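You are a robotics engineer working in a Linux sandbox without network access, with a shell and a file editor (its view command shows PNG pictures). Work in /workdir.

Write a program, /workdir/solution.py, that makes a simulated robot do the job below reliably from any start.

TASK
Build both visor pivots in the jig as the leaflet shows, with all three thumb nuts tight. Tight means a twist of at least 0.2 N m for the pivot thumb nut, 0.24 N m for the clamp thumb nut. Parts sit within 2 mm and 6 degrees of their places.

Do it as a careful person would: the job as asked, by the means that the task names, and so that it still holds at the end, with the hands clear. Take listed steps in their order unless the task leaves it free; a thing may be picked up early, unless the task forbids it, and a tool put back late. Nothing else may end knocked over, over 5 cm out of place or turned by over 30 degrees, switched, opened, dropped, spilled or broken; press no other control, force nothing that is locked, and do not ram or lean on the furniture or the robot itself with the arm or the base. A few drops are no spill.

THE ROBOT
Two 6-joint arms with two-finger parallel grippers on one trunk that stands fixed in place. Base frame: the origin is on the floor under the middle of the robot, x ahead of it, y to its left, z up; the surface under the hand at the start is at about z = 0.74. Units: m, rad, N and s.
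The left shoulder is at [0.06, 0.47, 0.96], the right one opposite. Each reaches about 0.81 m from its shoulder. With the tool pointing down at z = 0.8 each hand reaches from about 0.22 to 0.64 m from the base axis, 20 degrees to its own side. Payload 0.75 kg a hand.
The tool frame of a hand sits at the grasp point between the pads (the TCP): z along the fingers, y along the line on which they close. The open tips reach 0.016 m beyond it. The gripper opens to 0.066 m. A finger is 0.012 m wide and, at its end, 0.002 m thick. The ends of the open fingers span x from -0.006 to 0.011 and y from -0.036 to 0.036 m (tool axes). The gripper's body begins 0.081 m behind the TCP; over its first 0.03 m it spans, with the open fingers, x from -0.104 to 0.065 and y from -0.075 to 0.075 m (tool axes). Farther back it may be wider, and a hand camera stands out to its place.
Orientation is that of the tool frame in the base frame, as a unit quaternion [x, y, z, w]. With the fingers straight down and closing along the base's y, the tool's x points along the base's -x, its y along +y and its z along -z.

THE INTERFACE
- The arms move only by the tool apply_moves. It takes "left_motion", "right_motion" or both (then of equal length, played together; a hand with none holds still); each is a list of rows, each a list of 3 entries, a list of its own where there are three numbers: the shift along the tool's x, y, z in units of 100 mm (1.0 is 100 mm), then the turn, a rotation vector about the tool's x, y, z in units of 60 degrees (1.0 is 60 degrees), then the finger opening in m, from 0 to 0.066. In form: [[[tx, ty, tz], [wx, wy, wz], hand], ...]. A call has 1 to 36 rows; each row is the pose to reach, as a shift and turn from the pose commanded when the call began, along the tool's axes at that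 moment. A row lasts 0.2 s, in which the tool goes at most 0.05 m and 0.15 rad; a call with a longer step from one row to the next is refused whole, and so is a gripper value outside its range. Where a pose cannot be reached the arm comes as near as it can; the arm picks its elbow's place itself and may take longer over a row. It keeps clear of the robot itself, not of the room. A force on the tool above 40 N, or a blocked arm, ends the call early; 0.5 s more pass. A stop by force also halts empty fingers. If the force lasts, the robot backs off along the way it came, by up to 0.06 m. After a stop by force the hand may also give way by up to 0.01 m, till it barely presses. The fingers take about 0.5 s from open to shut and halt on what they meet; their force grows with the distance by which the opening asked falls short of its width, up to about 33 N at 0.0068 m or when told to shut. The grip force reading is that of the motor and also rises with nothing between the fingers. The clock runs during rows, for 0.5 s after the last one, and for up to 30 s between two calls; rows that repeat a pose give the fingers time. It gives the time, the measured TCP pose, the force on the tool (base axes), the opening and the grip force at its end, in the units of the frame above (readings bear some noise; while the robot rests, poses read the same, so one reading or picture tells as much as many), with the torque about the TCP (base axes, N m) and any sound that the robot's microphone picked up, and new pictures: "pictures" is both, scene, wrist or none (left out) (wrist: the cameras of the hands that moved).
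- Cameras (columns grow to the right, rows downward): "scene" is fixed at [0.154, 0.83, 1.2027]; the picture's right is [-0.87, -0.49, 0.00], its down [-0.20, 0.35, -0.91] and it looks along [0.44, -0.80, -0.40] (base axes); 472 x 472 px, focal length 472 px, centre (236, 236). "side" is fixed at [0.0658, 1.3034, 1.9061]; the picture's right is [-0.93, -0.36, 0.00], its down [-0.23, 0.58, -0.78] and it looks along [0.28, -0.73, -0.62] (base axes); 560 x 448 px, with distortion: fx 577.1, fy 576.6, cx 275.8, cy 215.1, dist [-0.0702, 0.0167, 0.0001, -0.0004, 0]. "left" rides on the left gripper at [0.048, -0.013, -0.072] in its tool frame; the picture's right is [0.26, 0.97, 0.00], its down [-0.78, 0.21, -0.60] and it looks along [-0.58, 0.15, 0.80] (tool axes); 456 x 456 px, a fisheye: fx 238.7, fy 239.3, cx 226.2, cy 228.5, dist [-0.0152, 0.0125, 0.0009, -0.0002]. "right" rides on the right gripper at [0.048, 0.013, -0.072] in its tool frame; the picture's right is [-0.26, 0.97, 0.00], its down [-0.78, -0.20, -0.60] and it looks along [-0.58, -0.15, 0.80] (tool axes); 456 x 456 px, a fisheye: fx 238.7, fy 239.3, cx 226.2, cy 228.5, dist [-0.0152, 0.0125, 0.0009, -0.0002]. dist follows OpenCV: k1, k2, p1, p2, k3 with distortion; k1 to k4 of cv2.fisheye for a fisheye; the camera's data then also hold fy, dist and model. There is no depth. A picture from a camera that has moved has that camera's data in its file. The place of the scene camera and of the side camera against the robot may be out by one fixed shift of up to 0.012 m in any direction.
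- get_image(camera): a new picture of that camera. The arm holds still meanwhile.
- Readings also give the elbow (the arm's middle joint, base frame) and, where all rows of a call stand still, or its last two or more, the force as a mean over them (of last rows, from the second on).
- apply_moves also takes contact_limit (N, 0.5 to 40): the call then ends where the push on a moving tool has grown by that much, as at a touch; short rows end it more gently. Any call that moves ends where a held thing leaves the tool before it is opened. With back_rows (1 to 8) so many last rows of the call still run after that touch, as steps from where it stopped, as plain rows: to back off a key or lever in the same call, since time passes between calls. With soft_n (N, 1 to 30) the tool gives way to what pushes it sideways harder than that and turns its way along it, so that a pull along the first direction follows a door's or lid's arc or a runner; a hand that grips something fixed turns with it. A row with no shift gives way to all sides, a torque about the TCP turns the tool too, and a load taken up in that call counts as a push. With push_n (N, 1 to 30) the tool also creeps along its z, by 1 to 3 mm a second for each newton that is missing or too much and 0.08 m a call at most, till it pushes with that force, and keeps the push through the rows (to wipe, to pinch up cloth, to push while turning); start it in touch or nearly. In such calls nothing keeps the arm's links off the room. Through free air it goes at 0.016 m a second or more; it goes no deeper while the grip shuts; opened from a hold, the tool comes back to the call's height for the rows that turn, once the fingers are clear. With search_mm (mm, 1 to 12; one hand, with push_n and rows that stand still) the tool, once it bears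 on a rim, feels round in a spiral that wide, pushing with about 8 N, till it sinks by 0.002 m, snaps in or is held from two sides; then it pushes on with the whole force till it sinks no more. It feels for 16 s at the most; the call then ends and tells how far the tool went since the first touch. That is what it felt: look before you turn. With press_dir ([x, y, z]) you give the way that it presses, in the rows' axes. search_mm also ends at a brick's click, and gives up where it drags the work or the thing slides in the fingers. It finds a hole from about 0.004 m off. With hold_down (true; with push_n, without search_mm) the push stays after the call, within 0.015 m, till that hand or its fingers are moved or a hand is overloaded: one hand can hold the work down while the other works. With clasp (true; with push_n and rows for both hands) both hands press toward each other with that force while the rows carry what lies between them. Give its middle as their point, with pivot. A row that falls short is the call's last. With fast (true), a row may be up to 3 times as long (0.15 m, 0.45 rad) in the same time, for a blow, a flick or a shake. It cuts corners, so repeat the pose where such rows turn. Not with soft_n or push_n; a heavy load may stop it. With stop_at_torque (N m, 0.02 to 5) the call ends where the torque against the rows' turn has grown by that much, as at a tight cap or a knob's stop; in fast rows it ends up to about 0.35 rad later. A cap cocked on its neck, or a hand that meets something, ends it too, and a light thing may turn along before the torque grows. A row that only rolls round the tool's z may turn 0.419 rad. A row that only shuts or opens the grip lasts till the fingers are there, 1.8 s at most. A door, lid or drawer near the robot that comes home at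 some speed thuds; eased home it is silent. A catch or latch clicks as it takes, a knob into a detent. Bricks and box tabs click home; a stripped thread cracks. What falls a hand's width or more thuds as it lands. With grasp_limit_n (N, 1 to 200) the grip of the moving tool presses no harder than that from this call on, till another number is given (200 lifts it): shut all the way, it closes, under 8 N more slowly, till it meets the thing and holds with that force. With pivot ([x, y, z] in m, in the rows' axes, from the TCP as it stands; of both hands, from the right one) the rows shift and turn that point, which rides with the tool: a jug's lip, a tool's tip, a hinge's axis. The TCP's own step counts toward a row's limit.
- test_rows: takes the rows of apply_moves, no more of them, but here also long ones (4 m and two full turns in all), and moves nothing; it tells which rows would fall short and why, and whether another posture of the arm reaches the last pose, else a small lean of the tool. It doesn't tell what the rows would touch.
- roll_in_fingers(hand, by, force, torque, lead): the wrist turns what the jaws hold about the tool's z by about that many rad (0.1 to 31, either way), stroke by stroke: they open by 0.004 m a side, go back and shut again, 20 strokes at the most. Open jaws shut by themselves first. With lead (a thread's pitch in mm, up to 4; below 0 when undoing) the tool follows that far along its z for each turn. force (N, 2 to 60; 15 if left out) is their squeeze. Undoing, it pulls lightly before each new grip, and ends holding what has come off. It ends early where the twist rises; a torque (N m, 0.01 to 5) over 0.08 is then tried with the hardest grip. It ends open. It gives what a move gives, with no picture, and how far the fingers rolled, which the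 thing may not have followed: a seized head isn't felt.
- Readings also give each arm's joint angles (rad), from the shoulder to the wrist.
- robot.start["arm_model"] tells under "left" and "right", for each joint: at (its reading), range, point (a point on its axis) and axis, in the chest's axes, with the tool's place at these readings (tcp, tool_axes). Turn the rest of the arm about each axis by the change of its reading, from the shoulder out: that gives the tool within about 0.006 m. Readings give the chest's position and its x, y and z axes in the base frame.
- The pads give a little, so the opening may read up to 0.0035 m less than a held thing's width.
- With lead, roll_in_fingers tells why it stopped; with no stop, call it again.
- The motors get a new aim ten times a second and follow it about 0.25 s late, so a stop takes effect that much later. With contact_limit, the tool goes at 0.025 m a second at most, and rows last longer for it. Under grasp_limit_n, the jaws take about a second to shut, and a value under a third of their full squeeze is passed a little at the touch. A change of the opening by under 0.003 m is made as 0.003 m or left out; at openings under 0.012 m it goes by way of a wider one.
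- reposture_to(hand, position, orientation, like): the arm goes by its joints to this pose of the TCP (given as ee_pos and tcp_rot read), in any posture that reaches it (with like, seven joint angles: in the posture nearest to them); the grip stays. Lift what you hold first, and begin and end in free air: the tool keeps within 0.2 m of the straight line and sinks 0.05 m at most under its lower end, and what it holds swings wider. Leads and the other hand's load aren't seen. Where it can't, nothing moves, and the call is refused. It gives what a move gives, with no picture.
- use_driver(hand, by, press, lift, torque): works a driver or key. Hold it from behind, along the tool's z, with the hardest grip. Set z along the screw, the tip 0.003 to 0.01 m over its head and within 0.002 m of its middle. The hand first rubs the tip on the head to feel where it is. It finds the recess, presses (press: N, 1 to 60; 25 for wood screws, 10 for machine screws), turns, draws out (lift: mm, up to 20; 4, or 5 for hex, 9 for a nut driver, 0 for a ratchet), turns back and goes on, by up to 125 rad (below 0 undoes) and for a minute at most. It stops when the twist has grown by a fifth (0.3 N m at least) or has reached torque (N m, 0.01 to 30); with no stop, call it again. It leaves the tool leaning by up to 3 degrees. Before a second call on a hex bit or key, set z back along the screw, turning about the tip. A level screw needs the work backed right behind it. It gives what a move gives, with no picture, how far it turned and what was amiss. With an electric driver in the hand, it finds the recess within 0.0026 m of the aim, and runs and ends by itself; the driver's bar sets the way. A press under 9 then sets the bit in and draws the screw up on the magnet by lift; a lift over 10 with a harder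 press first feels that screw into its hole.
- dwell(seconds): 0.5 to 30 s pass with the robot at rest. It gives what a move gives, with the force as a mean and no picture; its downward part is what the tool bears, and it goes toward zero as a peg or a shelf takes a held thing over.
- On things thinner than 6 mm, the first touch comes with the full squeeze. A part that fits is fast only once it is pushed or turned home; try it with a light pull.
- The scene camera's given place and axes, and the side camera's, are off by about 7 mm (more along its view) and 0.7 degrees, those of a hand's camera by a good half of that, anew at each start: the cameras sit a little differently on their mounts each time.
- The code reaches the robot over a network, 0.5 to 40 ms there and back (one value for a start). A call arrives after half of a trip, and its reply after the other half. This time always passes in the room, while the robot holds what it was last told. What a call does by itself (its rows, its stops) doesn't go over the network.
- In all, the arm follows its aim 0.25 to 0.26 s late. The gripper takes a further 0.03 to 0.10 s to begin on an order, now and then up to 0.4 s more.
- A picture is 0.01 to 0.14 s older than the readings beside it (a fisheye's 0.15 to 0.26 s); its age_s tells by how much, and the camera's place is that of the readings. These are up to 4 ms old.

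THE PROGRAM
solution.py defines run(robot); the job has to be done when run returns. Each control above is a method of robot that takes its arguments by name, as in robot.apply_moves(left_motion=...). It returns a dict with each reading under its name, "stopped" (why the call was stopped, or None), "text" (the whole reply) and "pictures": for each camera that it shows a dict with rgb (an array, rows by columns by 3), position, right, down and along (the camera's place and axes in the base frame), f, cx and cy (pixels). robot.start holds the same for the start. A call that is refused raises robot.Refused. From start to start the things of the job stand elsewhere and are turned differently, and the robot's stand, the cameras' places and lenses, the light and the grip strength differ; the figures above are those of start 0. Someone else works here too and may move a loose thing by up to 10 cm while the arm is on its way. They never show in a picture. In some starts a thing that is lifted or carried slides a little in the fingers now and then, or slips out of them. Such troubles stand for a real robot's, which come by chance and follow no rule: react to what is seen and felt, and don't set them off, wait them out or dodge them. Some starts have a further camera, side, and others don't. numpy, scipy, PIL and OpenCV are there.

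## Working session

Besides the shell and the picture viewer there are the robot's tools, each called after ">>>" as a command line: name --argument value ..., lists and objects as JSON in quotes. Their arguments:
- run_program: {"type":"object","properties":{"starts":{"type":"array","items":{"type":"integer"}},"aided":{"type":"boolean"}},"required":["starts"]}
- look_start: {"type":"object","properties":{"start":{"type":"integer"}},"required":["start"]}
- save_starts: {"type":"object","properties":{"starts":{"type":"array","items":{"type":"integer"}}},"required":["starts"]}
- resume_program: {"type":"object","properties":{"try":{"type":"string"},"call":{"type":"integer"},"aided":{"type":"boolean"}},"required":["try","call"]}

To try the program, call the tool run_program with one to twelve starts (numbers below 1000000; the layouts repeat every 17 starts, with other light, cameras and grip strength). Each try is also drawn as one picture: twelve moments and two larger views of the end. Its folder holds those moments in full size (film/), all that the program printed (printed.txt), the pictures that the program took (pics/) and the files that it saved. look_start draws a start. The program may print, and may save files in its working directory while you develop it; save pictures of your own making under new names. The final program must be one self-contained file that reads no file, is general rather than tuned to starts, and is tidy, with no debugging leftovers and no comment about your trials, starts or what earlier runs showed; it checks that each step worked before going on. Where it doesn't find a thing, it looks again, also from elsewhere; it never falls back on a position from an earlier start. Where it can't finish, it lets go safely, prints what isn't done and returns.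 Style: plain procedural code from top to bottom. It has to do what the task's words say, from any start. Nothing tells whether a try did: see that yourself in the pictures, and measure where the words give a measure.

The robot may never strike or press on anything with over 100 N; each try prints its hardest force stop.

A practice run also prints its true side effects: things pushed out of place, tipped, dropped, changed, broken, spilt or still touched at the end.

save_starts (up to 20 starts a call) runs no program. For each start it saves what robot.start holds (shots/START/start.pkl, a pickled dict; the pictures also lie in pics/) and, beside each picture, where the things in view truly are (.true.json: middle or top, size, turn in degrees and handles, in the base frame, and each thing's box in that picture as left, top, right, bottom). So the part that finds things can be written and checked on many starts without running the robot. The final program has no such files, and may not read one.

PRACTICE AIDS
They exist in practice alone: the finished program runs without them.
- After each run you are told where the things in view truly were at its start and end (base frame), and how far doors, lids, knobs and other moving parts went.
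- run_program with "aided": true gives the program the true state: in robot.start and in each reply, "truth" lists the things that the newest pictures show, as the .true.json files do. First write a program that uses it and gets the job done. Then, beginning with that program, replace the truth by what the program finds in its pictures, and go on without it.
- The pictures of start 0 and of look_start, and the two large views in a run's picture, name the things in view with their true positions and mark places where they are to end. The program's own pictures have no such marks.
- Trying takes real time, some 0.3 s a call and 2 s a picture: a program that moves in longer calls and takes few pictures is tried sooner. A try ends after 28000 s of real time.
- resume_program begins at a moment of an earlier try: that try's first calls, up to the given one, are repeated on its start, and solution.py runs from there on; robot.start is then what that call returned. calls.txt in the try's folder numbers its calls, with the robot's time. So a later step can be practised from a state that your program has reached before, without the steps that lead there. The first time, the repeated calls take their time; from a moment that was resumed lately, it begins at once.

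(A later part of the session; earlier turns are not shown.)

```bash
cd /workdir; cat src/a_head.py src/b_arm.py
```

```text
"""Builds two visor pivots in their jig. Lengths are in mm, angles in rad, poses are 4 x 4 matrices."""
from itertools import product

import cv2
import numpy as np
from scipy.spatial import ConvexHull
from scipy.spatial.transform import Rotation

HANDS = ('left', 'right')
TABLE = 740.0
state = {}
arms = {}


# ---------------------------------------------------------------- poses

def shift(x=0.0, y=0.0, z=0.0):
    T = np.eye(4)
    T[:3, 3] = x, y, z
    return T


def turn(x=0.0, y=0.0, z=0.0):
    T = np.eye(4)
    T[:3, :3] = cv2.Rodrigues(np.array([x, y, z], float))[0]
    return T


def step(d):
    """The pose made of the shift d[:3] and the rotation vector d[3:]."""
    return shift(*d[:3]) @ turn(*d[3:])


def unstep(T):
    return np.r_[T[:3, 3], Rotation.from_matrix(T[:3, :3]).as_rotvec()]


def inv(T):
    U = np.eye(4)
    U[:3, :3] = T[:3, :3].T
    U[:3, 3] = -T[:3, :3].T @ T[:3, 3]
    return U


def apply(T, points):
    return np.asarray(points, float) @ T[:3, :3].T + T[:3, 3]


def norm(v):
    return np.linalg.norm(v, axis=-1)


def unit(v):
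    return v / np.maximum(norm(v), 1e-9)[..., None]


def wrap(angle):
    return (angle + np.pi) % (2 * np.pi) - np.pi


def yaw_of(T):
    return np.arctan2(T[1, 0] - T[0, 1], T[0, 0] + T[1, 1])


def tilt_of(T):
    return np.arccos(np.clip(T[2, 2], -1, 1))


def flat(x, y, z, yaw=0.0):
    return shift(x, y, z) @ turn(z=yaw)


DOWN = turn(y=np.pi)


# ---------------------------------------------------------------- arms

JOINTS = [0, 1, 3, 4, 5, 6]
SHOULDER = np.eye(6)[1]    # the joint that lowers the whole arm
WRIST = 199.7          # from the wrist's centre to the TCP
REACH = 594.0          # from the shoulder to the wrist's centre
TIP = 15.8             # from the TCP to the fingertips
WRIST_STIFFNESS = 12.5   # N m for each rad that the last joint trails its command
OPEN = 66.0
CLEAR = 865.0          # height of the TCP on the way from place to place
LOWEST = np.array([-1.9, -1.2, 0.5, -1.3, 0.2, -2.98])
HIGHEST = np.array([1.9, 1.2, 2.9, 1.3, 2.15, 2.98])


def set_up_arm(hand, start):
    model = start['arm_model'][hand]
    chest = np.array(start['chest position'])
    home = shift(*1000 * (model['tcp'] + chest))
    home[:3, :3] = Rotation.from_matrix(np.array(model['tool_axes']).T).as_matrix()
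    points = 1000 * (np.array(model['point']) + chest)[JOINTS]
    arms[hand] = dict(
        home=home, at=np.array(model['at'])[JOINTS], points=points, shoulder=points[1],
        axes=unit(np.array(model['axis'])[JOINTS]),
        sense=np.sign(model['axis'][0][2]),    # of the first and last joints: the arms are mirror images
        mount=inv(read_pose(hand, start)) @ picture_pose(start['pictures'][hand]),
        errors=np.zeros(12),       # of the six joints' readings, and of the camera's mount
        lag=np.array([[-2.5, 6, -0.5, -2, -4, -3], [2.8, 43, 11, 2, 4, 3]]) / 1000,
        landing=np.array([2, 6, 6, -1, 1, 2]) / 1000, landings=1,
        command=None, opening=OPEN, holds=None)


def forward(hand, q, jacobian=False):
    arm = arms[hand]
    T, axes, points = np.eye(4), [], []
    for axis, point, angle in zip(arm['axes'], arm['points'], q - arm['at']):
        axes.append(T[:3, :3] @ axis)
        points.append(apply(T, point))
        joint = turn(*axis * angle)
        joint[:3, 3] = point - joint[:3, :3] @ point
        T = T @ joint
    T = T @ arm['home']
    if jacobian:
        return T, np.r_[np.cross(axes, T[:3, 3] - points).T, np.transpose(axes)]
    return T


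def pose_gap(goal, T):
    return np.r_[goal[:3, 3] - T[:3, 3], cv2.Rodrigues(goal[:3, :3] @ T[:3, :3].T)[0].ravel()]


def inverse(hand, goal, q):
    scale = np.array([1, 1, 1, 300, 300, 300])
    for _ in range(25):
        T, J = forward(hand, q, True)
        J = J * scale[:, None]
        d = np.linalg.solve(J.T @ J + 5 * np.eye(6), J.T @ (pose_gap(goal, T) * scale))
        q = q + d / max(1, abs(d).max() / 0.4)
        if abs(d).max() < 1e-5:
            break
    return q


def stretch(hand, T):
    return norm(apply(T, [0, 0, -WRIST]) - arms[hand]['shoulder'])


def posture(hand, goal):
    """The true joint angles for a pose of the tool, or None if it is out of reach."""
    if stretch(hand, goal) > REACH:
        return None
    out = apply(goal, [0, 0, -WRIST]) - arms[hand]['shoulder']
    swing = np.arctan2(out[1], out[0])
    swing, roll = arms[hand]['sense'] * np.array([swing, wrap(swing - yaw_of(goal @ DOWN))])
    q = inverse(hand, goal, np.array([swing, 0.5, 1.4, 0, 1.25, roll]))
    q[5] = wrap(q[5])
    read = q - arms[hand]['errors'][:6]
    if (read < LOWEST).any() or (read > HIGHEST).any() or norm(pose_gap(goal, forward(hand, q))) > 0.2:
        return None
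    return q


def read_pose(hand, reply):
    T = shift(*1000 * np.array(reply[hand + '_ee_pos']))
    T[:3, :3] = Rotation.from_quat(reply[hand + '_tcp_rot']).as_matrix()
    return T


def read_joints(hand):
    """The joint angles that agree best with both the angles and the pose as they read."""
    q = np.array(state['reply'][hand + '_joint angles'])[JOINTS]
    T, J = forward(hand, q, True)
    scale = np.array([1, 1, 1, 200, 200, 200]) / 200
    J = J * scale[:, None]
    gap = pose_gap(read_pose(hand, state['reply']), T) * scale
    return q + np.linalg.solve(J.T @ J + np.eye(6), J.T @ gap)


def tool(hand):
    """Where the tool truly is."""
    return forward(hand, read_joints(hand) + arms[hand]['errors'][:6])


def gap_of(hand):
    return 1000 * state['reply'][hand + '_opening']


def call(control, **arguments):
    state['reply'] = getattr(state['robot'], control)(**arguments)
    return state['reply']


def send(hand, rows, **options):
    """Plays rows, each a step from the pose now commanded, with the opening that the hand has been given."""
    arm = arms[hand]
    motion = [[[float(v) for v in d[:3] / 100], [float(v) for v in d[3:] * 3 / np.pi], float(arm['opening']) / 1000]
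              for d in rows]
    reply = call('apply_moves', **{hand + '_motion': motion}, **options)
    if reply['stopped'] or 'short by' in reply['text']:
        arm['command'] = None
    if arm['holds'] and ('left the tool' in reply['text'] or gap_of(hand) < arm['holds']['gap'] - 5):
        raise Trouble('the %s slipped out of the fingers' % release(hand, known=False)['kind'])
    return reply


def release(hand, known=True):
    """Books what the hand held as a loose part again."""
    hold, arms[hand]['holds'] = arms[hand]['holds'], None
    state['loose'].append(dict(kind=hold['kind'], pose=tool(hand) @ hold['pose'], flat=known))
    return state['loose'][-1]


def renew_command(hand):
    """Tells the arm anew where it is to be, since rows only give steps from there; after a stop, where it is."""
    arm, here = arms[hand], np.clip(read_joints(hand) - 0.012 * SHOULDER, LOWEST - 0.05, HIGHEST + 0.05)
    for q in [here] if arm['command'] is None else [arm['command'], here]:
        T = forward(hand, q)
        try:
            call('reposture_to', hand=hand, position=(T[:3, 3] / 1000).tolist(),
                 orientation=Rotation.from_matrix(T[:3, :3]).as_quat().tolist(), like=np.insert(q, 2, 0).tolist())
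        except state['robot'].Refused:
            continue
        arm['command'] = q
        return
    raise Trouble('the %s arm takes no command where it is' % hand)


def command_of(hand):
    """The joint angles that the arm has been told to take."""
    if arms[hand]['command'] is None:
        renew_command(hand)
    return arms[hand]['command']


def play(hand, commands, **options):
    """Plays a row for each of these joint commands. Tells whether all were played."""
    arm = arms[hand]
    while commands:
        batch, commands = commands[:20], commands[20:]
        origin = inv(forward(hand, command_of(hand)))
        arm['command'] = batch[-1]
        send(hand, [unstep(origin @ forward(hand, q)) for q in batch], **({} if commands else options))
        if arm['command'] is None:
            return False
    return True


def lags(hand, q):
    """How far friction and weight hold the joints off their commands as they rise (first row) and as they fall."""
    reach = norm((apply(forward(hand, q), [0, 0, -WRIST]) - arms[hand]['shoulder'])[:2])
    return arms[hand]['lag'] + np.outer([30e-6, 68e-6], SHOULDER) * (reach - 500)


def bear(hand, goals, load):
    """Leads the tool through nearby poses while it presses straight down as if it were to sink by load more.
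    With no load (None) the joints are left in the middle of their friction."""
    offsets, commands = arms[hand]['errors'][:6], []
    q = read_joints(hand) + offsets
    lag = lags(hand, q).mean(0)
    if load is not None:
        give = forward(hand, q, True)[1][2] * [0, 1, 1, 0, 0, 0]
        lag = np.r_[lag[0], lags(hand, q)[0, 1], lag[2:]] + load * give / (give @ give)
    for goal in goals:
        q = inverse(hand, goal, q)
        commands.append(q - offsets - lag)
    play(hand, commands)


def press_down(hand, distance, load):
    bear(hand, [shift(z=-d) @ tool(hand) for d in np.r_[np.arange(0, distance, 2.5), distance, distance]], load)


def lowered(hand, q, depth):
    """The joint angles with which the shoulder alone has let the tool down by depth."""
    return q - SHOULDER * depth / forward(hand, q, True)[1][2, 1]


def lifted(hand, q, height):
    """The command with which the shoulder, that has come down under the command q, lifts the tool again."""
    return lowered(hand, q, -height) - SHOULDER * np.ptp(lags(hand, q)[:, 1])


def poise(hand, goal, above, vigour=1.0, tolerance=0.6, point=(0, 0, 0), **options):
    """Lifts the tool, shakes the joints loose and lets it down by the shoulder alone till it is so far above a nearby
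    goal; and again, while a point that rides with the tool would miss its place there."""
    arm, offsets = arms[hand], arms[hand]['errors'][:6]
    aim = lowered(hand, inverse(hand, goal, read_joints(hand) + offsets), -above) - offsets
    swing = vigour * np.array([12, 0, -20, 20, 20, 20]) / 1000
    for k in range(5):
        q = aim - arm['landing']
        up = lifted(hand, q, 10 * vigour - above)
        rows = [up + swing * share for share in (1, 1, 0.5, 0.2, 0, 0)] + [(up + 2 * q) / 3, q, q]
        if not play(hand, [(command_of(hand) + rows[0]) / 2] + rows, **options):
            continue
        arm['landings'] += 1
        arm['landing'] += (read_joints(hand) - aim) / min(arm['landings'], 3)
        end = forward(hand, lowered(hand, read_joints(hand) + offsets, tool(hand)[2, 3] - goal[2, 3]))
        note('     poise', (end - goal)[:2] @ np.r_[point, 1], round(tool(hand)[2, 3] - goal[2, 3], 1),  #D
             (read_joints(hand) - q) * 1e3, 'Fz', state['reply'][hand + '_ft_force'][2])  #D
        if norm(apply(end, point) - apply(goal, point)) < tolerance * (1 + k / 5):
            return


def sink(hand, depth, **options):
    """Lets the tool down slowly by the shoulder alone."""
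    q = command_of(hand)
    play(hand, [lowered(hand, q, d) for d in np.r_[np.arange(2, depth, 2), depth, depth]], **options)


def roll(hand, angle, **options):
    """Turns the last joint so that the tool rolls to this angle from the middle of its range."""
    arm = arms[hand]
    by = angle - arm['sense'] * command_of(hand)[5]
    arm['command'] = np.r_[arm['command'][:5], arm['sense'] * angle]
    return send(hand, [np.eye(6)[5] * a for a in np.linspace(0, by, int(abs(by) / 0.41) + 2)[1:]], **options)


def follow(hand, path, rest=0, **options):
    """Leads the joints through the readings in path, each commanded ahead by what its friction holds back."""
    arm, command = arms[hand], command_of(hand)
    last, run, commands = read_joints(hand), np.zeros(6), []
    lag = lags(hand, last)
    stuck = np.array([np.minimum(lag[0], last - command), np.maximum(lag[1], last - command)])
    before = last, command, arm['lag'].copy()  #D
    for q in path:
        moves = abs(q - last) > 0.0012
        run = np.where(moves, q - last + run * (run * (q - last) > 0), run)
        lag = lags(hand, q)
        aim = np.where(moves, q - np.where(run > 0, *np.where(abs(run) < 0.03, stuck, lag)), command)
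        d = unstep(inv(forward(hand, command)) @ forward(hand, aim))
        count = int(max(norm(d[:3]) / 46, norm(d[3:]) / 0.142)) + 1
        commands += [command + (aim - command) * k / count for k in range(1, count + 1)]
        last, command = np.where(moves, q, last), aim
    if not play(hand, commands + [command] * rest, **options):
        return False
    seen = read_joints(hand) - command
    MOVES.append((hand, before, np.array(path[-3:]), len(path), run, command, read_joints(hand)))  #D
    for side, sign in enumerate((1, -1)):
        change = np.clip(seen - lag[side], -0.012, 0.012) * [0.2, 0.35, 0.15, 0.15, 0.1, 0.2]
        arm['lag'][side] += change * (run * sign > 0.02)
    return True


def move(hand, *goals, pace=42.0, rest=0, **options):
    """Takes the tool along straight lines through true poses."""
    offsets = arms[hand]['errors'][:6]
    q0, path = read_joints(hand) + offsets, []
    for goal in goals:
        q1 = posture(hand, goal)
        if q1 is None:
            raise Trouble('the %s hand cannot reach %s' % (hand, goal[:3, 3].round()))
        start = forward(hand, q0)
        count = int(max(norm(goal[:3, 3] - start[:3, 3]) / pace, norm(unstep(inv(start) @ goal)[3:]) / 0.13)) + 1
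        for k in np.arange(1, count + 1) / count:
            q = q0 + (q1 - q0) * k
            T = forward(hand, q)
            T[:3, 3] = start[:3, 3] + (goal[:3, 3] - start[:3, 3]) * k
            path.append((inverse(hand, T, q) if stretch(hand, T) < REACH + 3 else q) - offsets)
        q0 = q1
    return follow(hand, path, rest, **options)


def within_reach(hand, T, limit=REACH - 8):
    """T, leant outward about its TCP as far as the arm's length asks."""
    out = unit((T[:3, 3] - arms[hand]['shoulder']) * [1, 1, 0])
    for lean in np.arange(0, 1.0, 0.02):
        leant = shift(*T[:3, 3]) @ turn(out[1] * lean, -out[0] * lean) @ shift(*-T[:3, 3]) @ T
        if stretch(hand, leant) < limit:
            break
    return leant


def raised(hand, T, height):
    """The pose straight above T at this height, drawn in toward the shoulder if the arm is too short for it."""
    T = shift(z=max(0.0, height - T[2, 3])) @ T
    inward = unit((arms[hand]['shoulder'] - T[:3, 3]) * [1, 1, 0])
    while stretch(hand, T) > REACH - 1:
        T = shift(*inward) @ T
    return T


def travel(hand, goal, **options):
    """Goes to a pose over the top of everything on the table."""
    for _ in range(2):
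        here = tool(hand)
        way = [raised(hand, T, CLEAR) for T in (here, goal) if T[2, 3] < CLEAR - 12]
        if norm(here[:2, 3] - goal[:2, 3]) < 25 and min(here[2, 3], goal[2, 3]) > CLEAR - 45:
            way = []
        if move(hand, *[T for T in way if posture(hand, T) is not None], goal, **options):
            return
    raise Trouble('the %s arm is stopped on its way' % hand)


def draw_back(hand, distance=34.0, **options):
    """Draws the hand straight back along its fingers."""
    here = tool(hand)
    q = read_joints(hand) + arms[hand]['errors'][:6]
    path = [inverse(hand, here @ shift(z=-d), q) - arms[hand]['errors'][:6] for d in np.r_[2, 6, 11, 20, distance]]
    follow(hand, path, **options)


def set_fingers(hand, opening, rest=1, **options):
    arms[hand]['opening'] = opening
    send(hand, [np.zeros(6)] * (1 + rest), **options)


def park(hand):
    side = np.sign(arms[hand]['shoulder'][1])
    goal = flat(330, 420 * side, 900) @ DOWN
    if norm(tool(hand)[:3, 3] - goal[:3, 3]) > 30:
        travel(hand, goal)


class Trouble(Exception):
    """A step cannot be done."""
```

```bash
cd /workdir; cat src/c_cam.py
```

```text
# ---------------------------------------------------------------- shapes

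def circle(x, y, radius, count=20):
    angles = (np.arange(count) + 0.5) * 2 * np.pi / count
    return np.c_[np.cos(angles), np.sin(angles)] * radius / np.cos(np.pi / count) + [x, y]


def box(x0, x1, y0, y1):
    return np.array([[x1, y1], [x0, y1], [x0, y0], [x1, y0]], float)


def rounded(corners, radius):
    corners, points = np.array(corners, float), []
    for before, corner, after in zip(np.roll(corners, 1, 0), corners, np.roll(corners, -1, 0)):
        a, b = unit(corner - before), unit(after - corner)
        bend = np.arccos(a @ b)
        centre = corner - a * radius * np.tan(bend / 2) + radius * np.array([-a[1], a[0]])
        angles = np.arctan2(-a[0], a[1]) + bend * np.linspace(0, 1, 5)
        points += list(centre + radius * np.c_[np.cos(angles), np.sin(angles)])
    return np.array(points)


def solid(corners):
    """A convex body as its planes: rows (n, d) with n.p + d <= 0 inside."""
    return np.unique(ConvexHull(corners).equations.round(5), axis=0)


def depth_in(planes, points):
    """How far points lie inside a convex body (below zero: outside)."""
    return -(points @ planes[:, :3].T + planes[:, 3]).max(-1)


def blocked(planes, points, eye):
    """Which of the sight lines from points to the eye pass through a convex body."""
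    room = -(points @ planes[:, :3].T + planes[:, 3] + 0.15)
    rate = (eye - points) @ planes[:, :3].T
    t = room / np.where(abs(rate) < 1e-9, 1e-9, rate)
    return np.where(rate < 0, t, 0).max(1).clip(0) < np.where(rate >= 0, t, 1).min(1).clip(None, 1)


def prism(outline, bottom, top, weights=(1, 1, 0.5), tint=(0, 0, 0)):
    """An upright convex body, the weights of its top, upright and bottom edges, and the colour that sets it off."""
    return outline, bottom, top, weights, tint


def shape(prisms, holes=(), spacing=1.5, **facts):
    """A thing made of prisms, with holes (x, y, radius) through the first.

    Each point on its edges is a row: place, tangent, the normals of its two faces, weight, whether it shows only
    on the outline, and tint."""
    corners = [np.r_[np.c_[o, np.full(len(o), z0)], np.c_[o, np.full(len(o), z1)]] for o, z0, z1, _, _ in prisms]
    solids, up, rows = [solid(c) for c in corners], np.array([0, 0, 1.0]), []
    for outline, z0, z1, weights, tint in prisms:
        ring = np.c_[outline, np.zeros(len(outline))]
        sides = np.roll(ring, -1, 0) - ring
        outward = np.cross(unit(sides), up)
        for j, (corner, side) in enumerate(zip(ring, sides)):
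            count = max(1, round(norm(side) / spacing))
            for k in (np.arange(count) + 0.5) / count:
                rows.append(np.r_[corner + side * k + up * z1, unit(side), outward[j], up, weights[0], 0, tint])
                rows.append(np.r_[corner + side * k + up * z0, unit(side), outward[j], -up, weights[2], 0, tint])
            for z in np.arange(z0 + 1, z1, spacing):
                rows.append(np.r_[corner + up * z, up, outward[j], outward[j - 1], weights[1],
                                  outward[j] @ outward[j - 1] > 0.75, tint])
    rows = np.array([row for row in rows if row[12] > 0])
    for planes in solids:
        for sign in (0.3, -0.3):
            rows = rows[depth_in(planes, rows[:, :3] + sign * unit(rows[:, 6:9] - rows[:, 9:12])) < 0.15]
    for x, y, radius in holes:
        for rim in circle(0, 0, 1, 14):
            rim = unit(np.r_[rim, 0])
            for z, face in ((prisms[0][2], up), (prisms[0][1], -up)):
                rows = np.r_[rows, [np.r_[[x, y, z] + rim * radius, np.cross(rim, up), face, face, 1.5, np.zeros(4)]]]
    corners = np.concatenate(corners)
    return dict(facts, solids=solids, edges=rows, corners=corners, hull=solid(corners), height=prisms[0][2],
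                middle=(corners.min(0) + corners.max(0)) / 2 * [1, 1, 0] + up * prisms[0][2] / 2,
                size=norm(np.ptp(corners[:, :2], axis=0)) / 2 / (1.414 if facts.get('round') else 1))


def joined(things):
    """One rigid shape made of several (kind, pose, weight)."""
    edges, solids = [], []
    for kind, T, weight in things:
        rows = SHAPES[kind]['edges'].copy()
        rows[:, 12] *= weight
        rows[:, :12] = (rows[:, :12].reshape(-1, 3) @ T[:3, :3].T).reshape(-1, 12)
        rows[:, :3] += T[:3, 3]
        edges.append(rows)
        solids += [planes @ inv(T) for planes in SHAPES[kind]['solids']]
    return dict(edges=np.concatenate(edges), solids=solids)


def post(x, y, radius, bottom, top, weights=(1, 1, 0.5), tint=(0, 0, 0)):
    return prism(circle(x, y, radius, 12), bottom, top, weights, tint)


LIGHT, DARK, BRASS = (1, 1, 1), (-1, -1, -1), (1, 0.5, -1.5)
RED, ORANGE, YELLOW, TEAL, BLUE = (2, -1, -1), (2, 0, -2), (1, 1, -2), (-2, 1, 1), (-2, 0, 2)
DECK = 19.0            # height of the jig's top
DOWELS = (37, -21, 2.8), (98, 2, 2.3)
PINS = (30, -16, 2.95), (50, -16, 1.9), (32, 2, 1.9), (47, 16, 2.4)
BODY = rounded([(60, 25), (-24, 28), (-24, -28), (60, -25)], 8)
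SHAPES = dict(
    jig=shape([prism(box(-130, 130, -49.7, 49.7), 3, DECK, (1, 1, 0.3)), post(0, 0, 3.8, DECK, 43, (0.7, 0.7, 0.3))]
              + [post(x * side, y * side, radius, DECK, DECK + 6, (0.6, 0.6, 0.3), BRASS)
                 for x, y, radius in DOWELS for side in (1, -1)], spacing=3),
    plate=shape([prism(BODY, 0, 8, (1, 1, 1), DARK), prism(rounded(box(-44, -18, -10, 10), 3), 0, 8, tint=DARK),
                 post(0, 0, 6, 8, 17.5, (1, 0, 0), LIGHT), post(0, 0, 3, 17.5, 37, (0.7, 0.6, 0), LIGHT),
                 post(-17, 21, 3.4, 8, 18, (0.2, 0.2, 0), DARK), post(56, 0, 3.4, 8, 18, (0.1, 0.2, 0), DARK),
                 post(56, 0, 2, 18, 24, (0.6, 0.2, 0), LIGHT), prism(box(23, 34.5, 23.5, 25.6), 8, 12, (0, 0, 0))]
                + [post(x, y, radius, 8, 16, (1, 0, 0), LIGHT) for x, y, radius in PINS], spacing=2),
    clamp=shape([prism(circle(0, 0, 15.4, 48), 0, 16, tint=YELLOW)], [(0, 0, 4.5)], round=True),
    pawl=shape([prism(np.array([(6.7, 5.9), (-20.4, 5.9), (-33.3, 2), (-33.3, -2), (-20.4, -5.9), (6.7, -5.9)]), 0, 9,
                      tint=ORANGE)], [(0, 0, 2.86)], spacing=1.2),
    buffer=shape([prism(circle(0, 0, 6.25, 28), 0, 9, tint=BLUE)], [(0, 0, 2.4)], round=True),
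    catch=shape([prism(box(-8, 48, -6, 6), 0, 9, tint=RED), prism(box(36, 48, -6, 6), 9, 16, tint=RED)],
                [(0, 0, 3.2), (20, 0, 2.3)]),
    wheel=shape([prism(circle(0, 0, 17.8, 54), 0, 9)], [(0, 0, 6.35)], round=True),
    cover=shape([prism(BODY, 0, 8, tint=TEAL)], [(0, 0, 3.5), (56, 0, 2.35)], spacing=2),
    nut=shape([prism(circle(0, 0, 12.2, 44), 0, 11)], [(0, 0, 3.4)], round=True),
    board=shape([prism(box(-125, 125, -120, 120), 0, 8)], spacing=5))

# One finger, on the side of +y with its pad at y = 0: the blade and its root.
FINGER = [np.array([(x, y, z) for z, xs, ys in levels for x in xs for y in ys]) for levels in (
    [(TIP, (-0.7, 9), (0, 2.5)), (-38, (-20, 20), (5, 26))],
    [(-36, (-19, 20), (4, 28)), (-50, (-24, 29), (5, 42)), (-75, (-45, 20), (5, 60))])]


def fingertips():
    """The edges of the wide open fingers that stand out against the table."""
    rows, toward = [], np.array([0.5, 0, -0.87])
    for side in (1, -1):
        for a, b, out, count in (((9, 2.5, TIP), (14.3, 13.2, -10), (0.2, 0.2, 0.1), 20),
                                 ((9, 0, TIP), (-0.7, 0, TIP), (0, -0.2, 0), 12),
                                 ((-0.7, 0, TIP), (-9.8, 2.5, -10), (0, -0.2, 0), 20)):
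            a, b = (np.add(end, [0, OPEN / 2, 0]) * [1, side, 1] for end in (a, b))
            out = np.multiply(out, [1, side, 1])
            rows += [np.r_[a + (b - a) * k, unit(b - a), out + toward, out - toward, 1, 0, DARK]
                     for k in np.linspace(0.15, 0.9, count)]
    return dict(edges=np.array(rows), solids=[])


SHAPES['fingers'] = fingertips()


# ---------------------------------------------------------------- cameras

def picture_pose(picture):
    T = shift(*1000 * np.array(picture['position']))
    T[:3, :3] = Rotation.from_matrix(np.transpose([picture['right'], picture['down'], picture['along']])).as_matrix()
    return T


def take_view(hand):
    """The picture of this hand in the last reply, with all that is needed to place it."""
    if state['reply']['stopped'] or hand not in (state['reply'].get('pictures') or ()):
        set_fingers(hand, arms[hand]['opening'], pictures='wrist')
    picture = state['reply']['pictures'][hand]
    lens = picture['f'], picture.get('fy', picture['f']), picture['cx'], picture['cy'], np.array(picture['dist'])
    return dict(hand=hand, rgb=np.array(picture['rgb']), lens=lens, q=read_joints(hand), gap=gap_of(hand))


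def look_from(hand, goal):
    travel(hand, goal, rest=1, pictures='wrist')
    return take_view(hand)


def mount(hand, errors=None):
    errors = arms[hand]['errors'] if errors is None else errors
    return shift(*errors[6:9]) @ arms[hand]['mount'] @ turn(*errors[9:])


def view_tool(view):
    """Where the tool was. A view without joint angles is taken in the tool's own frame."""
    return np.eye(4) if view['q'] is None else forward(view['hand'], view['q'] + arms[view['hand']]['errors'][:6])


def camera(view):
    return view_tool(view) @ mount(view['hand'])


def project(view, points):
    """Pixels of points that are given in the camera's frame."""
    fx, fy, cx, cy, k = view['lens']
    r = np.maximum(np.hypot(points[..., 0], points[..., 1]), 1e-9)
    angle = np.arctan2(r, points[..., 2])
    scale = angle * np.polyval([k[3], k[2], k[1], k[0], 1], np.minimum(angle, 1.4) ** 2) / r
    return np.stack([fx * points[..., 0] * scale + cx, fy * points[..., 1] * scale + cy], -1)


def rays(view, pixels):
    """Directions, in the camera's frame, in which pixels look."""
    fx, fy, cx, cy, k = view['lens']
    xy = (np.asarray(pixels, float) - [cx, cy]) / [fx, fy]
    bent = angle = np.maximum(norm(xy), 1e-9)
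    for _ in range(4):
        angle = bent / np.polyval([k[3], k[2], k[1], k[0], 1], angle ** 2)
    return np.concatenate([xy * (np.sin(angle) / bent)[..., None], np.cos(angle)[..., None]], -1)


def prepare(view):
    """Adds to a view which of its pixels see past the hand, and the strength and direction of its edges."""
    if 'free' in view:
        return view
    rows, columns = view['rgb'].shape[:2]
    pixels = np.stack(np.meshgrid(np.arange(0.5, columns, 2), np.arange(0.5, rows, 2)), -1)
    M = mount(view['hand'])
    far = apply(M, 200 * rays(view, pixels.reshape(-1, 2)))
    hidden = (far[:, 2] < M[2, 3] + 35) | (norm(pixels - view['lens'][2:4]).ravel() > 250)
    for side in (1, -1):
        for piece in FINGER:
            hidden |= blocked(solid((piece + [0, view['gap'] / 2, 0]) * [1, side, 1]), far, M[:3, 3])
    hidden = np.pad(hidden.reshape(pixels.shape[:2])[1:-1, 1:-1], 1, constant_values=True).astype(np.uint8)
    hidden = cv2.resize(hidden, (columns, rows), interpolation=cv2.INTER_NEAREST)
    view['free'] = cv2.dilate(hidden, cv2.getStructuringElement(cv2.MORPH_ELLIPSE, (7, 7))) == 0
    view['sharp'] = cv2.GaussianBlur(view['rgb'].astype(np.float32), (0, 0), 0.6)
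    view['grain'] = edge_grain(view['sharp']) * view['free'][..., None]
    return view


def edge_grain(image):
    """For each pixel, (cos, sin) of twice the direction across its edge, as long as the edge is clear (0 to 1)."""
    image = cv2.GaussianBlur(image, (0, 0), 0.7)
    level = cv2.GaussianBlur(image.mean(2), (0, 0), 3)[..., None] + 25
    gx, gy = (cv2.Sobel(image, -1, *d) / 8 / level for d in ((1, 0), (0, 1)))
    grain = np.dstack([(gx * gx - gy * gy).sum(2), (2 * gx * gy).sum(2)])
    return grain / (norm(grain)[..., None] + 0.04 ** 2)


def sample(image, pixels, how=cv2.INTER_LINEAR):
    pixels = pixels.astype(np.float32)
    return cv2.remap(image, pixels[..., 0], pixels[..., 1], how)


def is_free(view, pixels):
    rows, columns = view['free'].shape
    return view['free'][pixels[..., 1].clip(0, rows - 1).astype(int), pixels[..., 0].clip(0, columns - 1).astype(int)]


# ---------------------------------------------------------------- fitting shapes to pictures

def visible_edges(kind, T, view, others=(), C=None):
    """The rows of a shape's edges that a view shows, each tint turned into the fall in colour across its edge:
    from the thing to what lies behind it, or from a top to the darker wall under it."""
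    C = camera(view) if C is None else C
    eye, rows = apply(inv(T), C[:3, 3]), SHAPES[kind]['edges']
    first, second = (((eye - rows[:, :3]) * rows[:, k:k + 3]).sum(1) > 0 for k in (6, 9))
    one, two = ((np.cross(rows[:, 3:6], rows[:, :3] - eye) * rows[:, k:k + 3]).sum(1, keepdims=True) for k in (6, 9))
    fall = np.where((first != second)[:, None], np.sign(one + two) * rows[:, 14:],
                    np.sign(one - two) * (rows[:, 11:12] > 0.9))
    rows = np.c_[rows[:, :14], fall][np.where(rows[:, 13] > 0, first != second, first | second)]
    for other, U in [(kind, T)] * (len(SHAPES[kind]['solids']) > 1) + list(others):
        points, eye = apply(inv(U) @ T, rows[:, :3]), apply(inv(U), C[:3, 3])
        rows = rows[~np.any([blocked(planes, points, eye) for planes in SHAPES[other]['solids']], 0)]
    return rows


def in_picture(rows, view, U):
    """Pixels of edge points and the directions across their edges; U is the shape's pose to the camera."""
    pixels = project(view, apply(U, rows[:, :3]))
    along = unit(project(view, apply(U, rows[:, :3] + 0.1 * rows[:, 3:6])) - pixels)
    return pixels, np.c_[along[:, 1], -along[:, 0]]


def slide(kind, poses, view, radius, others=(), blur=1.0, level=True):
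    """Slides each pose over the picture to where its edges match best: at its own height if level, else by turning
    it about the camera. Gives (score, pose), the best first."""
    grain = cv2.GaussianBlur(prepare(view)['grain'], (0, 0), blur)
    line = np.arange(-radius, radius + 0.1, max(1.0, blur))
    offsets = np.stack(np.meshgrid(line, line), -1).reshape(-1, 2)
    C, found = camera(view), []
    for T in poses:
        rows = visible_edges(kind, T, view, others, C)
        if len(rows) < 8:
            continue
        pixels, n = in_picture(rows, view, inv(C) @ T)
        wanted = np.c_[n[:, 0] ** 2 - n[:, 1] ** 2, 2 * n[:, 0] * n[:, 1]] * rows[:, 12:13]
        scores = np.einsum('pok,pk->o', sample(grain, pixels[:, None] + offsets), wanted) / rows[:, 12].sum()
        middle = np.median(pixels, 0).clip(0, view['free'].shape[::-1])
        a, b = rays(view, [middle, middle + offsets[scores.argmax()]])
        if level:
            a, b = np.array([a, b]) @ C[:3, :3].T
            drop = apply(T, rows[:, :3])[:, 2].mean() - C[2, 3]
            found.append((scores.max(), shift(*(b / b[2] - a / a[2]) * drop) @ T))
        else:
            found.append((scores.max(), C @ turn(*np.cross(a, b)) @ inv(C) @ T))
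    return sorted(found, key=lambda pair: -pair[0])


def find_edges(rows, view, U, reach):
    """For each edge point: its direction across, the pixel of the edge found within reach, and how clear that is."""
    pixels, n = in_picture(rows, view, U)
    line = np.arange(-reach - 1, reach + 1.01, 0.25)
    across = pixels[:, None] + line[:, None] * n[:, None]
    colours = sum(sample(view['sharp'], across + k * n[:, None, ::-1] * [1, -1], cv2.INTER_CUBIC) for k in (-0.6, 0.6))
    rise = (colours[:, 4:] - colours[:, :-4]) / (colours.mean((1, 2), keepdims=True) + 50)
    strength = norm(rise) * np.where((rise * rows[:, None, 14:]).sum(2) > 0, 0.35, 1)
    line, middle = line[3:-3], strength[:, 1:-1]
    merit = np.sqrt(middle) * (middle >= strength[:, 2:]) * (middle >= strength[:, :-2])
    merit = merit * np.exp(-0.5 * (line / reach) ** 2)
    best, each = merit.argmax(1), np.arange(len(rows))
    a, b, c = (strength[each, best + k] for k in range(3))
    found = pixels + n * (line[best] + 0.25 * (0.5 * (a - c) / np.minimum(a - 2 * b + c, -1e-9)).clip(-1, 1))[:, None]
    free = is_free(view, pixels)
    return n, found, (merit.max(1) > 0) * free * b * b / (b * b + 0.045 ** 2), free


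def fit(kind, T, views, spread, others=(), prior=None, reaches=(3, 2, 2, 1.5)):
    """Fits a shape's pose to the edges in views. spread: how far the pose may lie from prior, along its own axes.
    Each view after the first may be shifted a little against it.

    Gives the pose, a score from 0 to 1, the share of its edges in sight, and the information on the pose."""
    prior = T if prior is None else prior
    cameras = [camera(prepare(view)) for view in views]
    shifts = np.zeros((len(views), 3))
    firmness = np.diag(1 / np.square(np.r_[spread, [0.001] * 3, [0.8] * (3 * len(views) - 3)]))
    for reach in reaches:
        matches = []
        for k, (view, C) in enumerate(zip(views, cameras)):
            rows = visible_edges(kind, T, view, others, C)
            if len(rows):
                matches.append((k, view, rows) + find_edges(rows, view, inv(C) @ T @ shift(*shifts[k]), reach))
        for _ in range(3):
            information, pull, sums = 0 * firmness, np.zeros(len(firmness)), np.full(3, 1e-6)
            for k, view, rows, n, found, clear, free in matches:
                U = inv(cameras[k]) @ T @ shift(*shifts[k])
                pixels = project(view, apply(U, rows[:, :3]))
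                miss = ((found - pixels) * n).sum(1)
                G = 100 * ((project(view, apply(U, rows[:, :3] + 0.01 * np.eye(3)[:, None])) - pixels) * n).sum(2).T
                J = np.c_[G, np.cross(rows[:, :3], G), np.kron(np.eye(len(views))[k], G)]
                weight = rows[:, 12] * clear / (1 + (miss / (0.35 * reach)) ** 2) ** 2
                information += J.T @ (J * weight[:, None])
                pull += J.T @ (weight * miss)
                sums += rows[:, 12] @ np.c_[clear * np.exp(-miss ** 2), free, np.ones(len(rows))]
            d = np.linalg.solve(information + firmness, pull - firmness @ np.r_[unstep(inv(prior) @ T), shifts.ravel()])
            T, shifts = T @ step(d[:6]), shifts + d[6:].reshape(-1, 3)
    return dict(pose=T, score=sums[0] / max(sums[1], 15), seen=sums[1] / sums[2], information=information[:6, :6])
```

```bash
cd /workdir; cat src/d_find.py src/e_part.py
```

```text
# ---------------------------------------------------------------- the table from above

BOARDS_APART = 610.0
HUES = dict(catch=31, pawl=63, clamp=85, cover=-147, buffer=-117)      # degrees, as colours_of measures them


def grid_of(cell):
    """The places of the cells of a map of the table: rows along x, columns along y."""
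    return np.stack(np.meshgrid(np.arange(150, 740, cell), np.arange(-650, 750, cell), indexing='ij'), -1)


def from_above(views, points, feature):
    """The mean over all views of a feature of the table as it looks from above, the steepest views counting most."""
    total, weight = 0, 0.02
    for view in views:
        C = camera(prepare(view))
        white = np.percentile([other['rgb'][100:300:4, 130:330:4] for other in views if other['hand'] == view['hand']],
                              60, axis=(0, 1, 2))
        pixels = project(view, apply(inv(C), points))
        steep = (((C[2, 3] - points[..., 2]) / norm(points - C[:3, 3]) - 0.45) / 0.45).clip(0, 1)
        seen = (cv2.erode(is_free(view, pixels).astype(np.uint8), np.ones((7, 7))) * steep ** 3)[..., None]
        total = total + feature(sample(view['sharp'], pixels) * np.float32(150 / white)) * seen.astype(np.float32)
        weight = weight + seen
    return (total / weight).astype(np.float32)


def colours_of(image):
    """Lightness, redness and yellowness against the table."""
    red, green, blue = np.moveaxis(np.log((image + 6) / 156), -1, 0)
    return (red + green + blue) / 3, red - green, (red + green - 2 * blue) * 0.578


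def outline_match(kind, grain, cell, yaw=0.0):
    """How well the edges of a shape's top match a grain image from above, for each place of its origin."""
    rows = SHAPES[kind]['edges']
    rows = rows[(rows[:, 11] > 0.5) & (abs(rows[:, 2] - SHAPES[kind]['height']) < 0.1)]
    places, along = (apply(turn(z=yaw), rows[:, k:k + 3]) for k in (0, 3))
    half = int(abs(places[:, :2]).max() / cell) + 2
    kernel = np.zeros((2 * half + 1, 2 * half + 1, 2), np.float32)
    wanted = np.c_[along[:, 0] ** 2 - along[:, 1] ** 2, -2 * along[:, 0] * along[:, 1]]
    np.add.at(kernel, tuple(np.round(places[:, :2] / cell + half).astype(int).T), wanted * rows[:, 12:13])
    return sum(cv2.filter2D(grain[..., k], -1, kernel[..., k], borderType=cv2.BORDER_CONSTANT)
               for k in (0, 1)) / rows[:, 12].sum()


def area_match(kind, image, cell, yaw, rim):
    """By how much an image from above is higher inside a shape than on a rim round it, for each place of its middle."""
    half = int((SHAPES[kind]['size'] + rim) / cell) + 2
    corners = apply(turn(z=yaw), SHAPES[kind]['corners'] - SHAPES[kind]['middle'])[:, 1::-1] / cell + half
    inside = np.zeros((2 * half + 1,) * 2, np.uint8)
    cv2.fillConvexPoly(inside, cv2.convexHull(np.round(corners * 16).astype(np.int32)), 1, shift=4)
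    around = cv2.dilate(inside, np.ones((3, 3)), iterations=round(rim / cell)) - inside
    return cv2.filter2D(image, -1, inside / inside.sum() - around / around.sum(), borderType=cv2.BORDER_CONSTANT)


def fixture_map(views):
    """The table from above: the grain of its edges, and how yellow its pale surfaces are."""
    def feature(image):
        _, red, yellow = colours_of(image)
        return np.dstack([edge_grain(image), (yellow / 0.08).clip(-1, 1) * (np.hypot(red, yellow) < 0.3)])

    points = np.insert(grid_of(2.5), 2, TABLE + 10, axis=-1)
    return cv2.GaussianBlur(from_above(views, points, feature), (0, 0), 1.5)


def best_place(kind, image, yaws, yellower, middle, leeway):
    """The pose, within leeway of middle, in which a board or the jig best matches a fixture map."""
    points = grid_of(2.5)
    scores = np.array([outline_match(kind, image, 2.5, yaw) + yellower * area_match(kind, image[..., 2], 2.5, yaw, 25)
                       for yaw in yaws])
    k, i, j = np.unravel_index(np.where((abs(points - middle) < leeway).all(-1), scores, -9).argmax(), scores.shape)
    return flat(*points[i, j], TABLE, yaws[k])


def find_fixtures(views):
    """Rough poses of the jig and of the two boards to either side of it: the left board and the jig are bluer than
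    the table, the right board is yellower. Also finds the table's front edge."""
    image, slants = fixture_map(views), np.radians(np.arange(-24, 25, 3))
    left = best_place('board', image, slants, -1, (450, 360), (120, 200))
    right = best_place('board', image, slants, 1, left[:2, 3] - (0, BOARDS_APART), 80)
    middle = (left + right)[:2, 3] / 2
    xs, ys = grid_of(2.5)[:, 0, 0], grid_of(2.5)[0, :, 1]
    across = np.percentile(-image[:, abs(ys - middle[1]) < 300, 0], 40, axis=1)
    state['front'] = xs[np.where(abs(middle[0] - xs - 197) < 42, across, -9).argmax()]
    jig = best_place('jig', image, np.radians(np.arange(0, 180, 3)), -0.7, middle, (190, 170))
    return dict(left=left, right=right, jig=jig)


def find_parts(views):
    """Rough poses of all parts that are still to be fitted: by their colours, and wheels and pivot nuts by their
    rims and dark holes or, where they lean, by edges that run all ways."""
    def feature(image):
        light, red, yellow = colours_of(image)
        vivid, grain = np.hypot(red, yellow), cv2.blur(edge_grain(image), (2, 2))
        maps = [(vivid > 0.45) * (abs(wrap(np.arctan2(yellow, red) - np.radians(hue))) < 0.2) for hue in HUES.values()]
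        maps.append(((-light - 0.35) / 0.3).clip(0, 1) * (vivid < 0.35))
        grey = cv2.blur(np.float32((vivid < 0.3) & (light > -1)), (15, 15)) ** 2
        all_ways = (cv2.blur(norm(grain), (21, 21)) - norm(cv2.blur(grain, (21, 21)))) * ~on_jig
        radius = norm(np.mgrid[-14:15, -14:15].T) * cell
        for kind, hole, share in (('wheel', 6.35, 0), ('nut', 3.4, 0.6)):
            inside, disc = radius < hole - 0.5, (radius > hole + 1.5) & (radius < SHAPES[kind]['size'] - 2)
            darker = (cv2.filter2D(light, -1, disc / disc.sum() - inside / inside.sum()) / 0.6).clip(0, 1)
            match = outline_match(kind, grain, cell) + 0.6 * darker
            maps.append((cv2.dilate(match, np.ones((5, 5))) + share * all_ways) * grey)
        return np.dstack(maps).astype(np.float32)

    cell, things, parts = 1.25, state['things'], []
    x, y = np.moveaxis(grid_of(cell), -1, 0)
    on_jig = (abs(apply(inv(things['jig']), np.dstack([x, y, x * 0]))[..., :2]) < (135, 55)).all(-1)
    points = np.dstack([x, y, TABLE + 12 + 20 * on_jig])
    zone = (abs(x - state['front'] - 195) < 187) & (y < things['left'][1, 3] + 150) & (y > things['right'][1, 3] - 260)
    maps = cv2.GaussianBlur(from_above(views, points, feature), (0, 0), 1) * zone[..., None]
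    for kind, image in zip(list(HUES) + ['plate', 'wheel', 'nut'], np.moveaxis(maps, -1, 0)):
        yaws = [0] if SHAPES[kind].get('round') else np.radians(np.arange(0, 360 if kind == 'plate' else 180, 12))
        grey = kind in ('wheel', 'nut')
        scores = np.array([image if grey else area_match(kind, image, cell, yaw, 8) for yaw in yaws])
        known = [(other, things['jig'] @ T) for other, T in state['built']] + [(p['kind'], p['pose']) for p in parts]
        for other, T in known:
            if other == kind or grey and other in ('wheel', 'clamp'):
                scores *= norm((points - apply(T, SHAPES[other]['middle']))[..., :2]) > SHAPES[other]['size'] / 2 + 12
        for part in state['mistaken']:
            scores *= 1 - 0.4 * (part['kind'] == kind) * (norm((points - middle_of(part))[..., :2]) < 20)
        for _ in range(sum(job[0] == kind for job in STEPS[len(state['built']):])):
            k, i, j = np.unravel_index(scores.argmax(), scores.shape)
            note('found', kind, points[i, j], round(float(scores.max()), 2))  #D
            if scores[k, i, j] > 0.1:
                pose = flat(*points[i, j] - [0, 0, 8], yaws[k]) @ shift(*-SHAPES[kind]['middle'][:2])
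                parts.append(dict(kind=kind, pose=pose, flat=False))
            scores *= norm(points - points[i, j]) > min(2 * SHAPES[kind]['size'], 50)
        note('  next', kind, round(float(scores.max()), 2))  #D
    return parts


# ---------------------------------------------------------------- calibration

def find_mount(hand, views):
    """Sets the camera's place on the hand by the fingertips, which stand still in all its views."""
    mean = np.mean([view['rgb'] for view in views], 0).astype(np.float32)
    view = dict(views[0], q=None, sharp=mean, grain=edge_grain(mean), free=np.ones(mean.shape[:2], bool))
    line = range(-16, 17, 4)
    starts = slide('fingers', [shift(x, y, z) for x in line for y in line for z in line], view, 6, blur=2, level=False)[:12]
    result = max((fit('fingers', start, [view], [8, 8, 8, 0.004, 0.004, 0.004], prior=np.eye(4), reaches=(5, 3, 2, 2))
                  for _, start in starts), key=lambda r: r['score'])
    note('mount', hand, unstep(result['pose']) * [1, 1, 1, 1e3, 1e3, 1e3], round(result['score'], 2))  #D
    if result['score'] < 0.6:
        raise Trouble('the %s camera does not show the fingertips' % hand)
    arms[hand]['mount'] = inv(result['pose']) @ arms[hand]['mount']


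def sighting(name, view, result):
    """A fitted pose as a measurement between camera and thing, weighted with the arm's own scatter."""
    U = inv(result['pose']) @ camera(view)
    carry = np.block([[U[:3, :3], np.cross(U[:3, 3], U[:3, :3].T).T], [np.zeros((3, 3)), U[:3, :3]]])
    scatter = carry @ np.diag([0.35] * 3 + [0.0015] * 3) ** 2 @ carry.T
    firmness = result['information'] @ np.linalg.inv(np.eye(6) + scatter @ result['information'])
    values, vectors = np.linalg.eigh((firmness + firmness.T) / 2)
    return dict(name=name, hand=view['hand'], q=view['q'], U=U, weight=(vectors * np.sqrt(values.clip(0))).T)


def adjust(sightings, things):
    """Finds the errors of both arms, and the poses of things that lie flat, that explain all sightings."""
    names = list(things)
    usual = np.tile([0.04] * 6 + [0.5] * 3 + [0.005] * 3, 2)

    def placed(x):
        return {name: things[name] @ flat(d[0], d[1], 0, d[2]) for name, d in zip(names, x[24:].reshape(-1, 3))}

    def misses(x, poses, s):
        errors = x[12 * HANDS.index(s['hand']):][:12]
        C = forward(s['hand'], s['q'] + errors[:6]) @ mount(s['hand'], errors)
        return s['weight'] @ pose_gap(s['U'] @ inv(C) @ poses[s['name']], np.eye(4))

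    x = np.r_[arms['left']['errors'], arms['right']['errors'], np.zeros(3 * len(names))]
    scale = np.r_[usual, [50, 50, 0.2] * len(names)]
    for tolerance in (30, 8, 4, 3):
        trials = [x + 1e-4 * d for d in np.diag(scale)]
        poses, moved = placed(x), [placed(t) for t in trials]
        H, g = np.eye(len(x)), x / scale
        for s in sightings:
            used = np.r_[12 * HANDS.index(s['hand']) + np.arange(12), 24 + 3 * names.index(s['name']) + np.arange(3)]
            r = misses(x, poses, s)
            J = np.transpose([misses(trials[k], moved[k], s) - r for k in used]) / 1e-4
            s['miss'] = norm(r)
            trust = 1 / (1 + (s['miss'] / tolerance) ** 2)
            H[np.ix_(used, used)] += trust * J.T @ J
            g[used] += trust * J.T @ r
        x = x - scale * np.linalg.solve(H, g)
    arms['left']['errors'], arms['right']['errors'] = x[:12], x[12:24]
    things.update(placed(x))


def sight(name, kind, T, view, radius):
    """Looks for a large thing in one view, up to radius pixels from where it is expected."""
    rows = visible_edges(kind, T, prepare(view))
    if is_free(view, in_picture(rows, view, inv(camera(view)) @ T)[0]).mean() < 0.45 \
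            or norm(camera(view)[:3, 3] - T[:3, 3]) > 340:
        return []
    starts = [T]
    if radius:
        starts = [T @ turn(z=a) for a in np.array([-1, 0, 1]) * radius / 600]
        T = slide(kind, starts, view, radius, blur=1 + radius / 18, level=False)[0][1]
        starts = [T @ shift(x, 0, z) for x in (-radius / 3, 0, radius / 3) for z in (-radius / 4, 0, radius / 4)]
        starts = [pose for _, pose in slide(kind, starts, view, 6, blur=2, level=False)[:4]]
    results = [fit(kind, start, [view], [12, 12, 12, 0.05, 0.05, 0.05], reaches=(5, 3, 2, 1.5)[0 if radius else 1:])
               for start in starts]
    result = max(results, key=lambda r: r['score'])
    return [dict(sighting(name, view, result), score=result['score'])] if result['score'] > 0.3 else []


def calibrate(views, things):
    """Learns the arms' and cameras' errors from views of the jig and the boards, and corrects their poses."""
    for radius in (36, 10, 0):
        sightings = [s for view in views for name, T in things.items()
                     for s in sight(name, 'jig' if name == 'jig' else 'board', T, view, radius)]
        adjust(sightings, things)
    note('calibration', len(sightings), np.array([s['miss'] for s in sightings]))  #D
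    for hand in HANDS:  #D
        note(hand, arms[hand]['errors'] * np.repeat([1e3, 1e3, 1, 1e3], 3))  #D
    return sightings


# ---------------------------------------------------------------- loose parts

def middle_of(part):
    return apply(part['pose'], SHAPES[part['kind']]['middle'])


def lowest(kind, T):
    return apply(T, SHAPES[kind]['corners'])[:, 2].min()


def is_over(name, point, margin=0.0):
    reach = SHAPES['jig' if name == 'jig' else 'board']['corners'].max(0)[:2] + margin
    return (abs(apply(inv(state['things'][name]), point)[:2]) < reach).all()


def levels_at(point):
    """The heights at which a part may lie there."""
    if is_over('jig', point, 5):
        return TABLE + DECK + np.array([0, 9, 19, -DECK][:4 if len(state['built']) else 1])
    return [TABLE + 8 * any(is_over(hand, point) for hand in HANDS)]


def viewpoint(hand, point, distance, bearing, slant):
    """A pose from which the camera sees a point past the fingertips, looking by slant toward the bearing."""
    out = point - arms[hand]['shoulder']
    for lean in np.arange(0, 1.1, 0.06):
        for spin in (np.pi / 2, -np.pi / 2, np.pi) if point[0] > state['front'] + 270 else (0, np.pi / 2):
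            T = shift(*point) @ turn(z=np.arctan2(out[1], out[0])) @ turn(y=-lean) \
                @ turn(slant * np.sin(bearing), -slant * np.cos(bearing)) @ turn(z=spin) @ DOWN \
                @ turn(y=0.2) @ shift(-36, 0, -distance)
            if stretch(hand, T) < REACH - 6 and T[2, 3] > TABLE + 68 and posture(hand, T) is not None:
                return T
    raise Trouble('the %s hand cannot look at %s' % (hand, point.round()))


def attitudes(kind, any_way):
    """The ways in which a part may be turned: flat, or else also leaning on an edge, on its side or upside down."""
    yaws = [0] if SHAPES[kind].get('round') else np.radians(np.arange(0, 360, 10))
    if not any_way:
        return [turn(z=yaw) for yaw in yaws]
    if SHAPES[kind].get('round'):
        leans = [turn(z=a) @ turn(x=b) for a in np.radians(np.arange(0, 360, 30)) for b in (0.25, 0.5, 0.75)]
        return leans + [turn(z=a) @ turn(x=np.pi / 2) for a in np.radians(np.arange(0, 180, 15))]
    leans = [turn(y=0.3), turn(y=-0.3)]
    if SHAPES[kind]['size'] < 35:
        leans += [turn(x=a) for a in (0.6, -0.6, np.pi / 2)] + [turn(y=0.6), turn(y=-0.6)]
    else:
        leans += [turn(x=0.35), turn(x=-0.35)]
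    if kind == 'catch':
        leans += [turn(x=-np.pi / 2), turn(x=np.pi) @ turn(y=-0.18)]
    return [turn(z=yaw) @ lean for yaw in yaws for lean in leans]


def guesses(kind, point, level, turns, views, radius):
    """The few poses near a point that match two views best."""
    middle, found = SHAPES[kind]['middle'], []
    eyes = [camera(view)[:3, 3] for view in views]
    starts = [shift(*point[:2], level - lowest(kind, R @ shift(*-middle))) @ R @ shift(*-middle) for R in turns]
    for first, T in slide(kind, starts, views[0], radius, blur=1 + radius / 25)[:10]:
        for size in (1, 0.5) if SHAPES[kind]['size'] > 25 else ():
            nudges = np.r_[np.zeros((1, 3)), np.eye(3), -np.eye(3)] * [0.16, 0.12, 0.06] * size
            first, T = slide(kind, [T @ shift(*middle) @ turn(*d) @ shift(*-middle) for d in nudges], views[0], 4,
                             blur=1 + size)[0]
        second, U = slide(kind, [T], views[1], 18, blur=1.5)[0]
        a, b = (unit(apply(pose, middle) - eye) for pose, eye in zip((T, U), eyes))
        along = np.linalg.lstsq(np.transpose([a, -b]), eyes[1] - eyes[0], rcond=None)[0]
        miss = norm(eyes[0] + a * along[0] - eyes[1] - b * along[1])
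        found.append((first + second / (1 + (miss / 4) ** 2),
                      shift(*eyes[0] + a * along[0] - apply(T, middle)) @ T))
    return [T for _, T in sorted(found, key=lambda pair: -pair[0])[:5]]


def measure(kind, point, views, radius):
    """The pose of a part near a point, and whether it lies flat."""
    spread = [6, 6, 6, 0.3, 0.3, 0.001 if SHAPES[kind].get('round') else 0.3]
    results = []
    for any_way in (False, True):
        results += [fit(kind, T, views, spread, reaches=(4, 3, 2, 2, 1.5)) for level in levels_at(point)
                    for T in guesses(kind, point, level, attitudes(kind, any_way), views, radius)]
        best = max(results, key=lambda r: r['score'])
        best['flat'] = tilt_of(best['pose']) < 0.04 + 1 / SHAPES[kind]['size']
        if best['flat'] and best['score'] > 0.68:
            break
    T, middle = best['pose'], SHAPES[kind]['middle']
    best['raw'] = T  #D
    if best['flat']:
        T = flat(*apply(T, middle), yaw_of(T)) @ shift(*-middle)
    if lowest(kind, T) < TABLE + 14 or not is_over('jig', apply(T, middle), SHAPES[kind]['size']):
        corners = apply(T, SHAPES[kind]['corners'])
        T = shift(z=max(TABLE + 8 * any(is_over(hand, p, -2.5) for hand in HANDS) - p[2] for p in corners)) @ T
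    return dict(best, pose=T)


def examine(part):
    """Takes a close look at a loose part from two sides, and from two more if that doesn't show it."""
    point = middle_of(part)
    hand = min(HANDS, key=lambda h: norm(point - arms[h]['shoulder']))
    use(hand)
    arms[hand]['opening'] = OPEN
    for bearings in ((1.3, -1.3), (-2.3, 0.7)):
        views = [look_from(hand, viewpoint(hand, point, 70, bearing, 0.3)) for bearing in bearings]
        result = measure(part['kind'], point, views, 30)
        for view in views:  #D
            keep('examine', view, kind=part['kind'], pose=result['pose'], point=point)  #D
        note('examine', part['kind'], show(result['pose']), show(result['raw'])[[2, 4]], result['flat'], round(result['score'], 2))  #D
        if result['score'] > 0.45:
            return part.update(pose=result['pose'], flat=result['flat'])
    state['mistaken'].append(part)
    raise Trouble('the %s is not where it seemed to be' % part['kind'])
```

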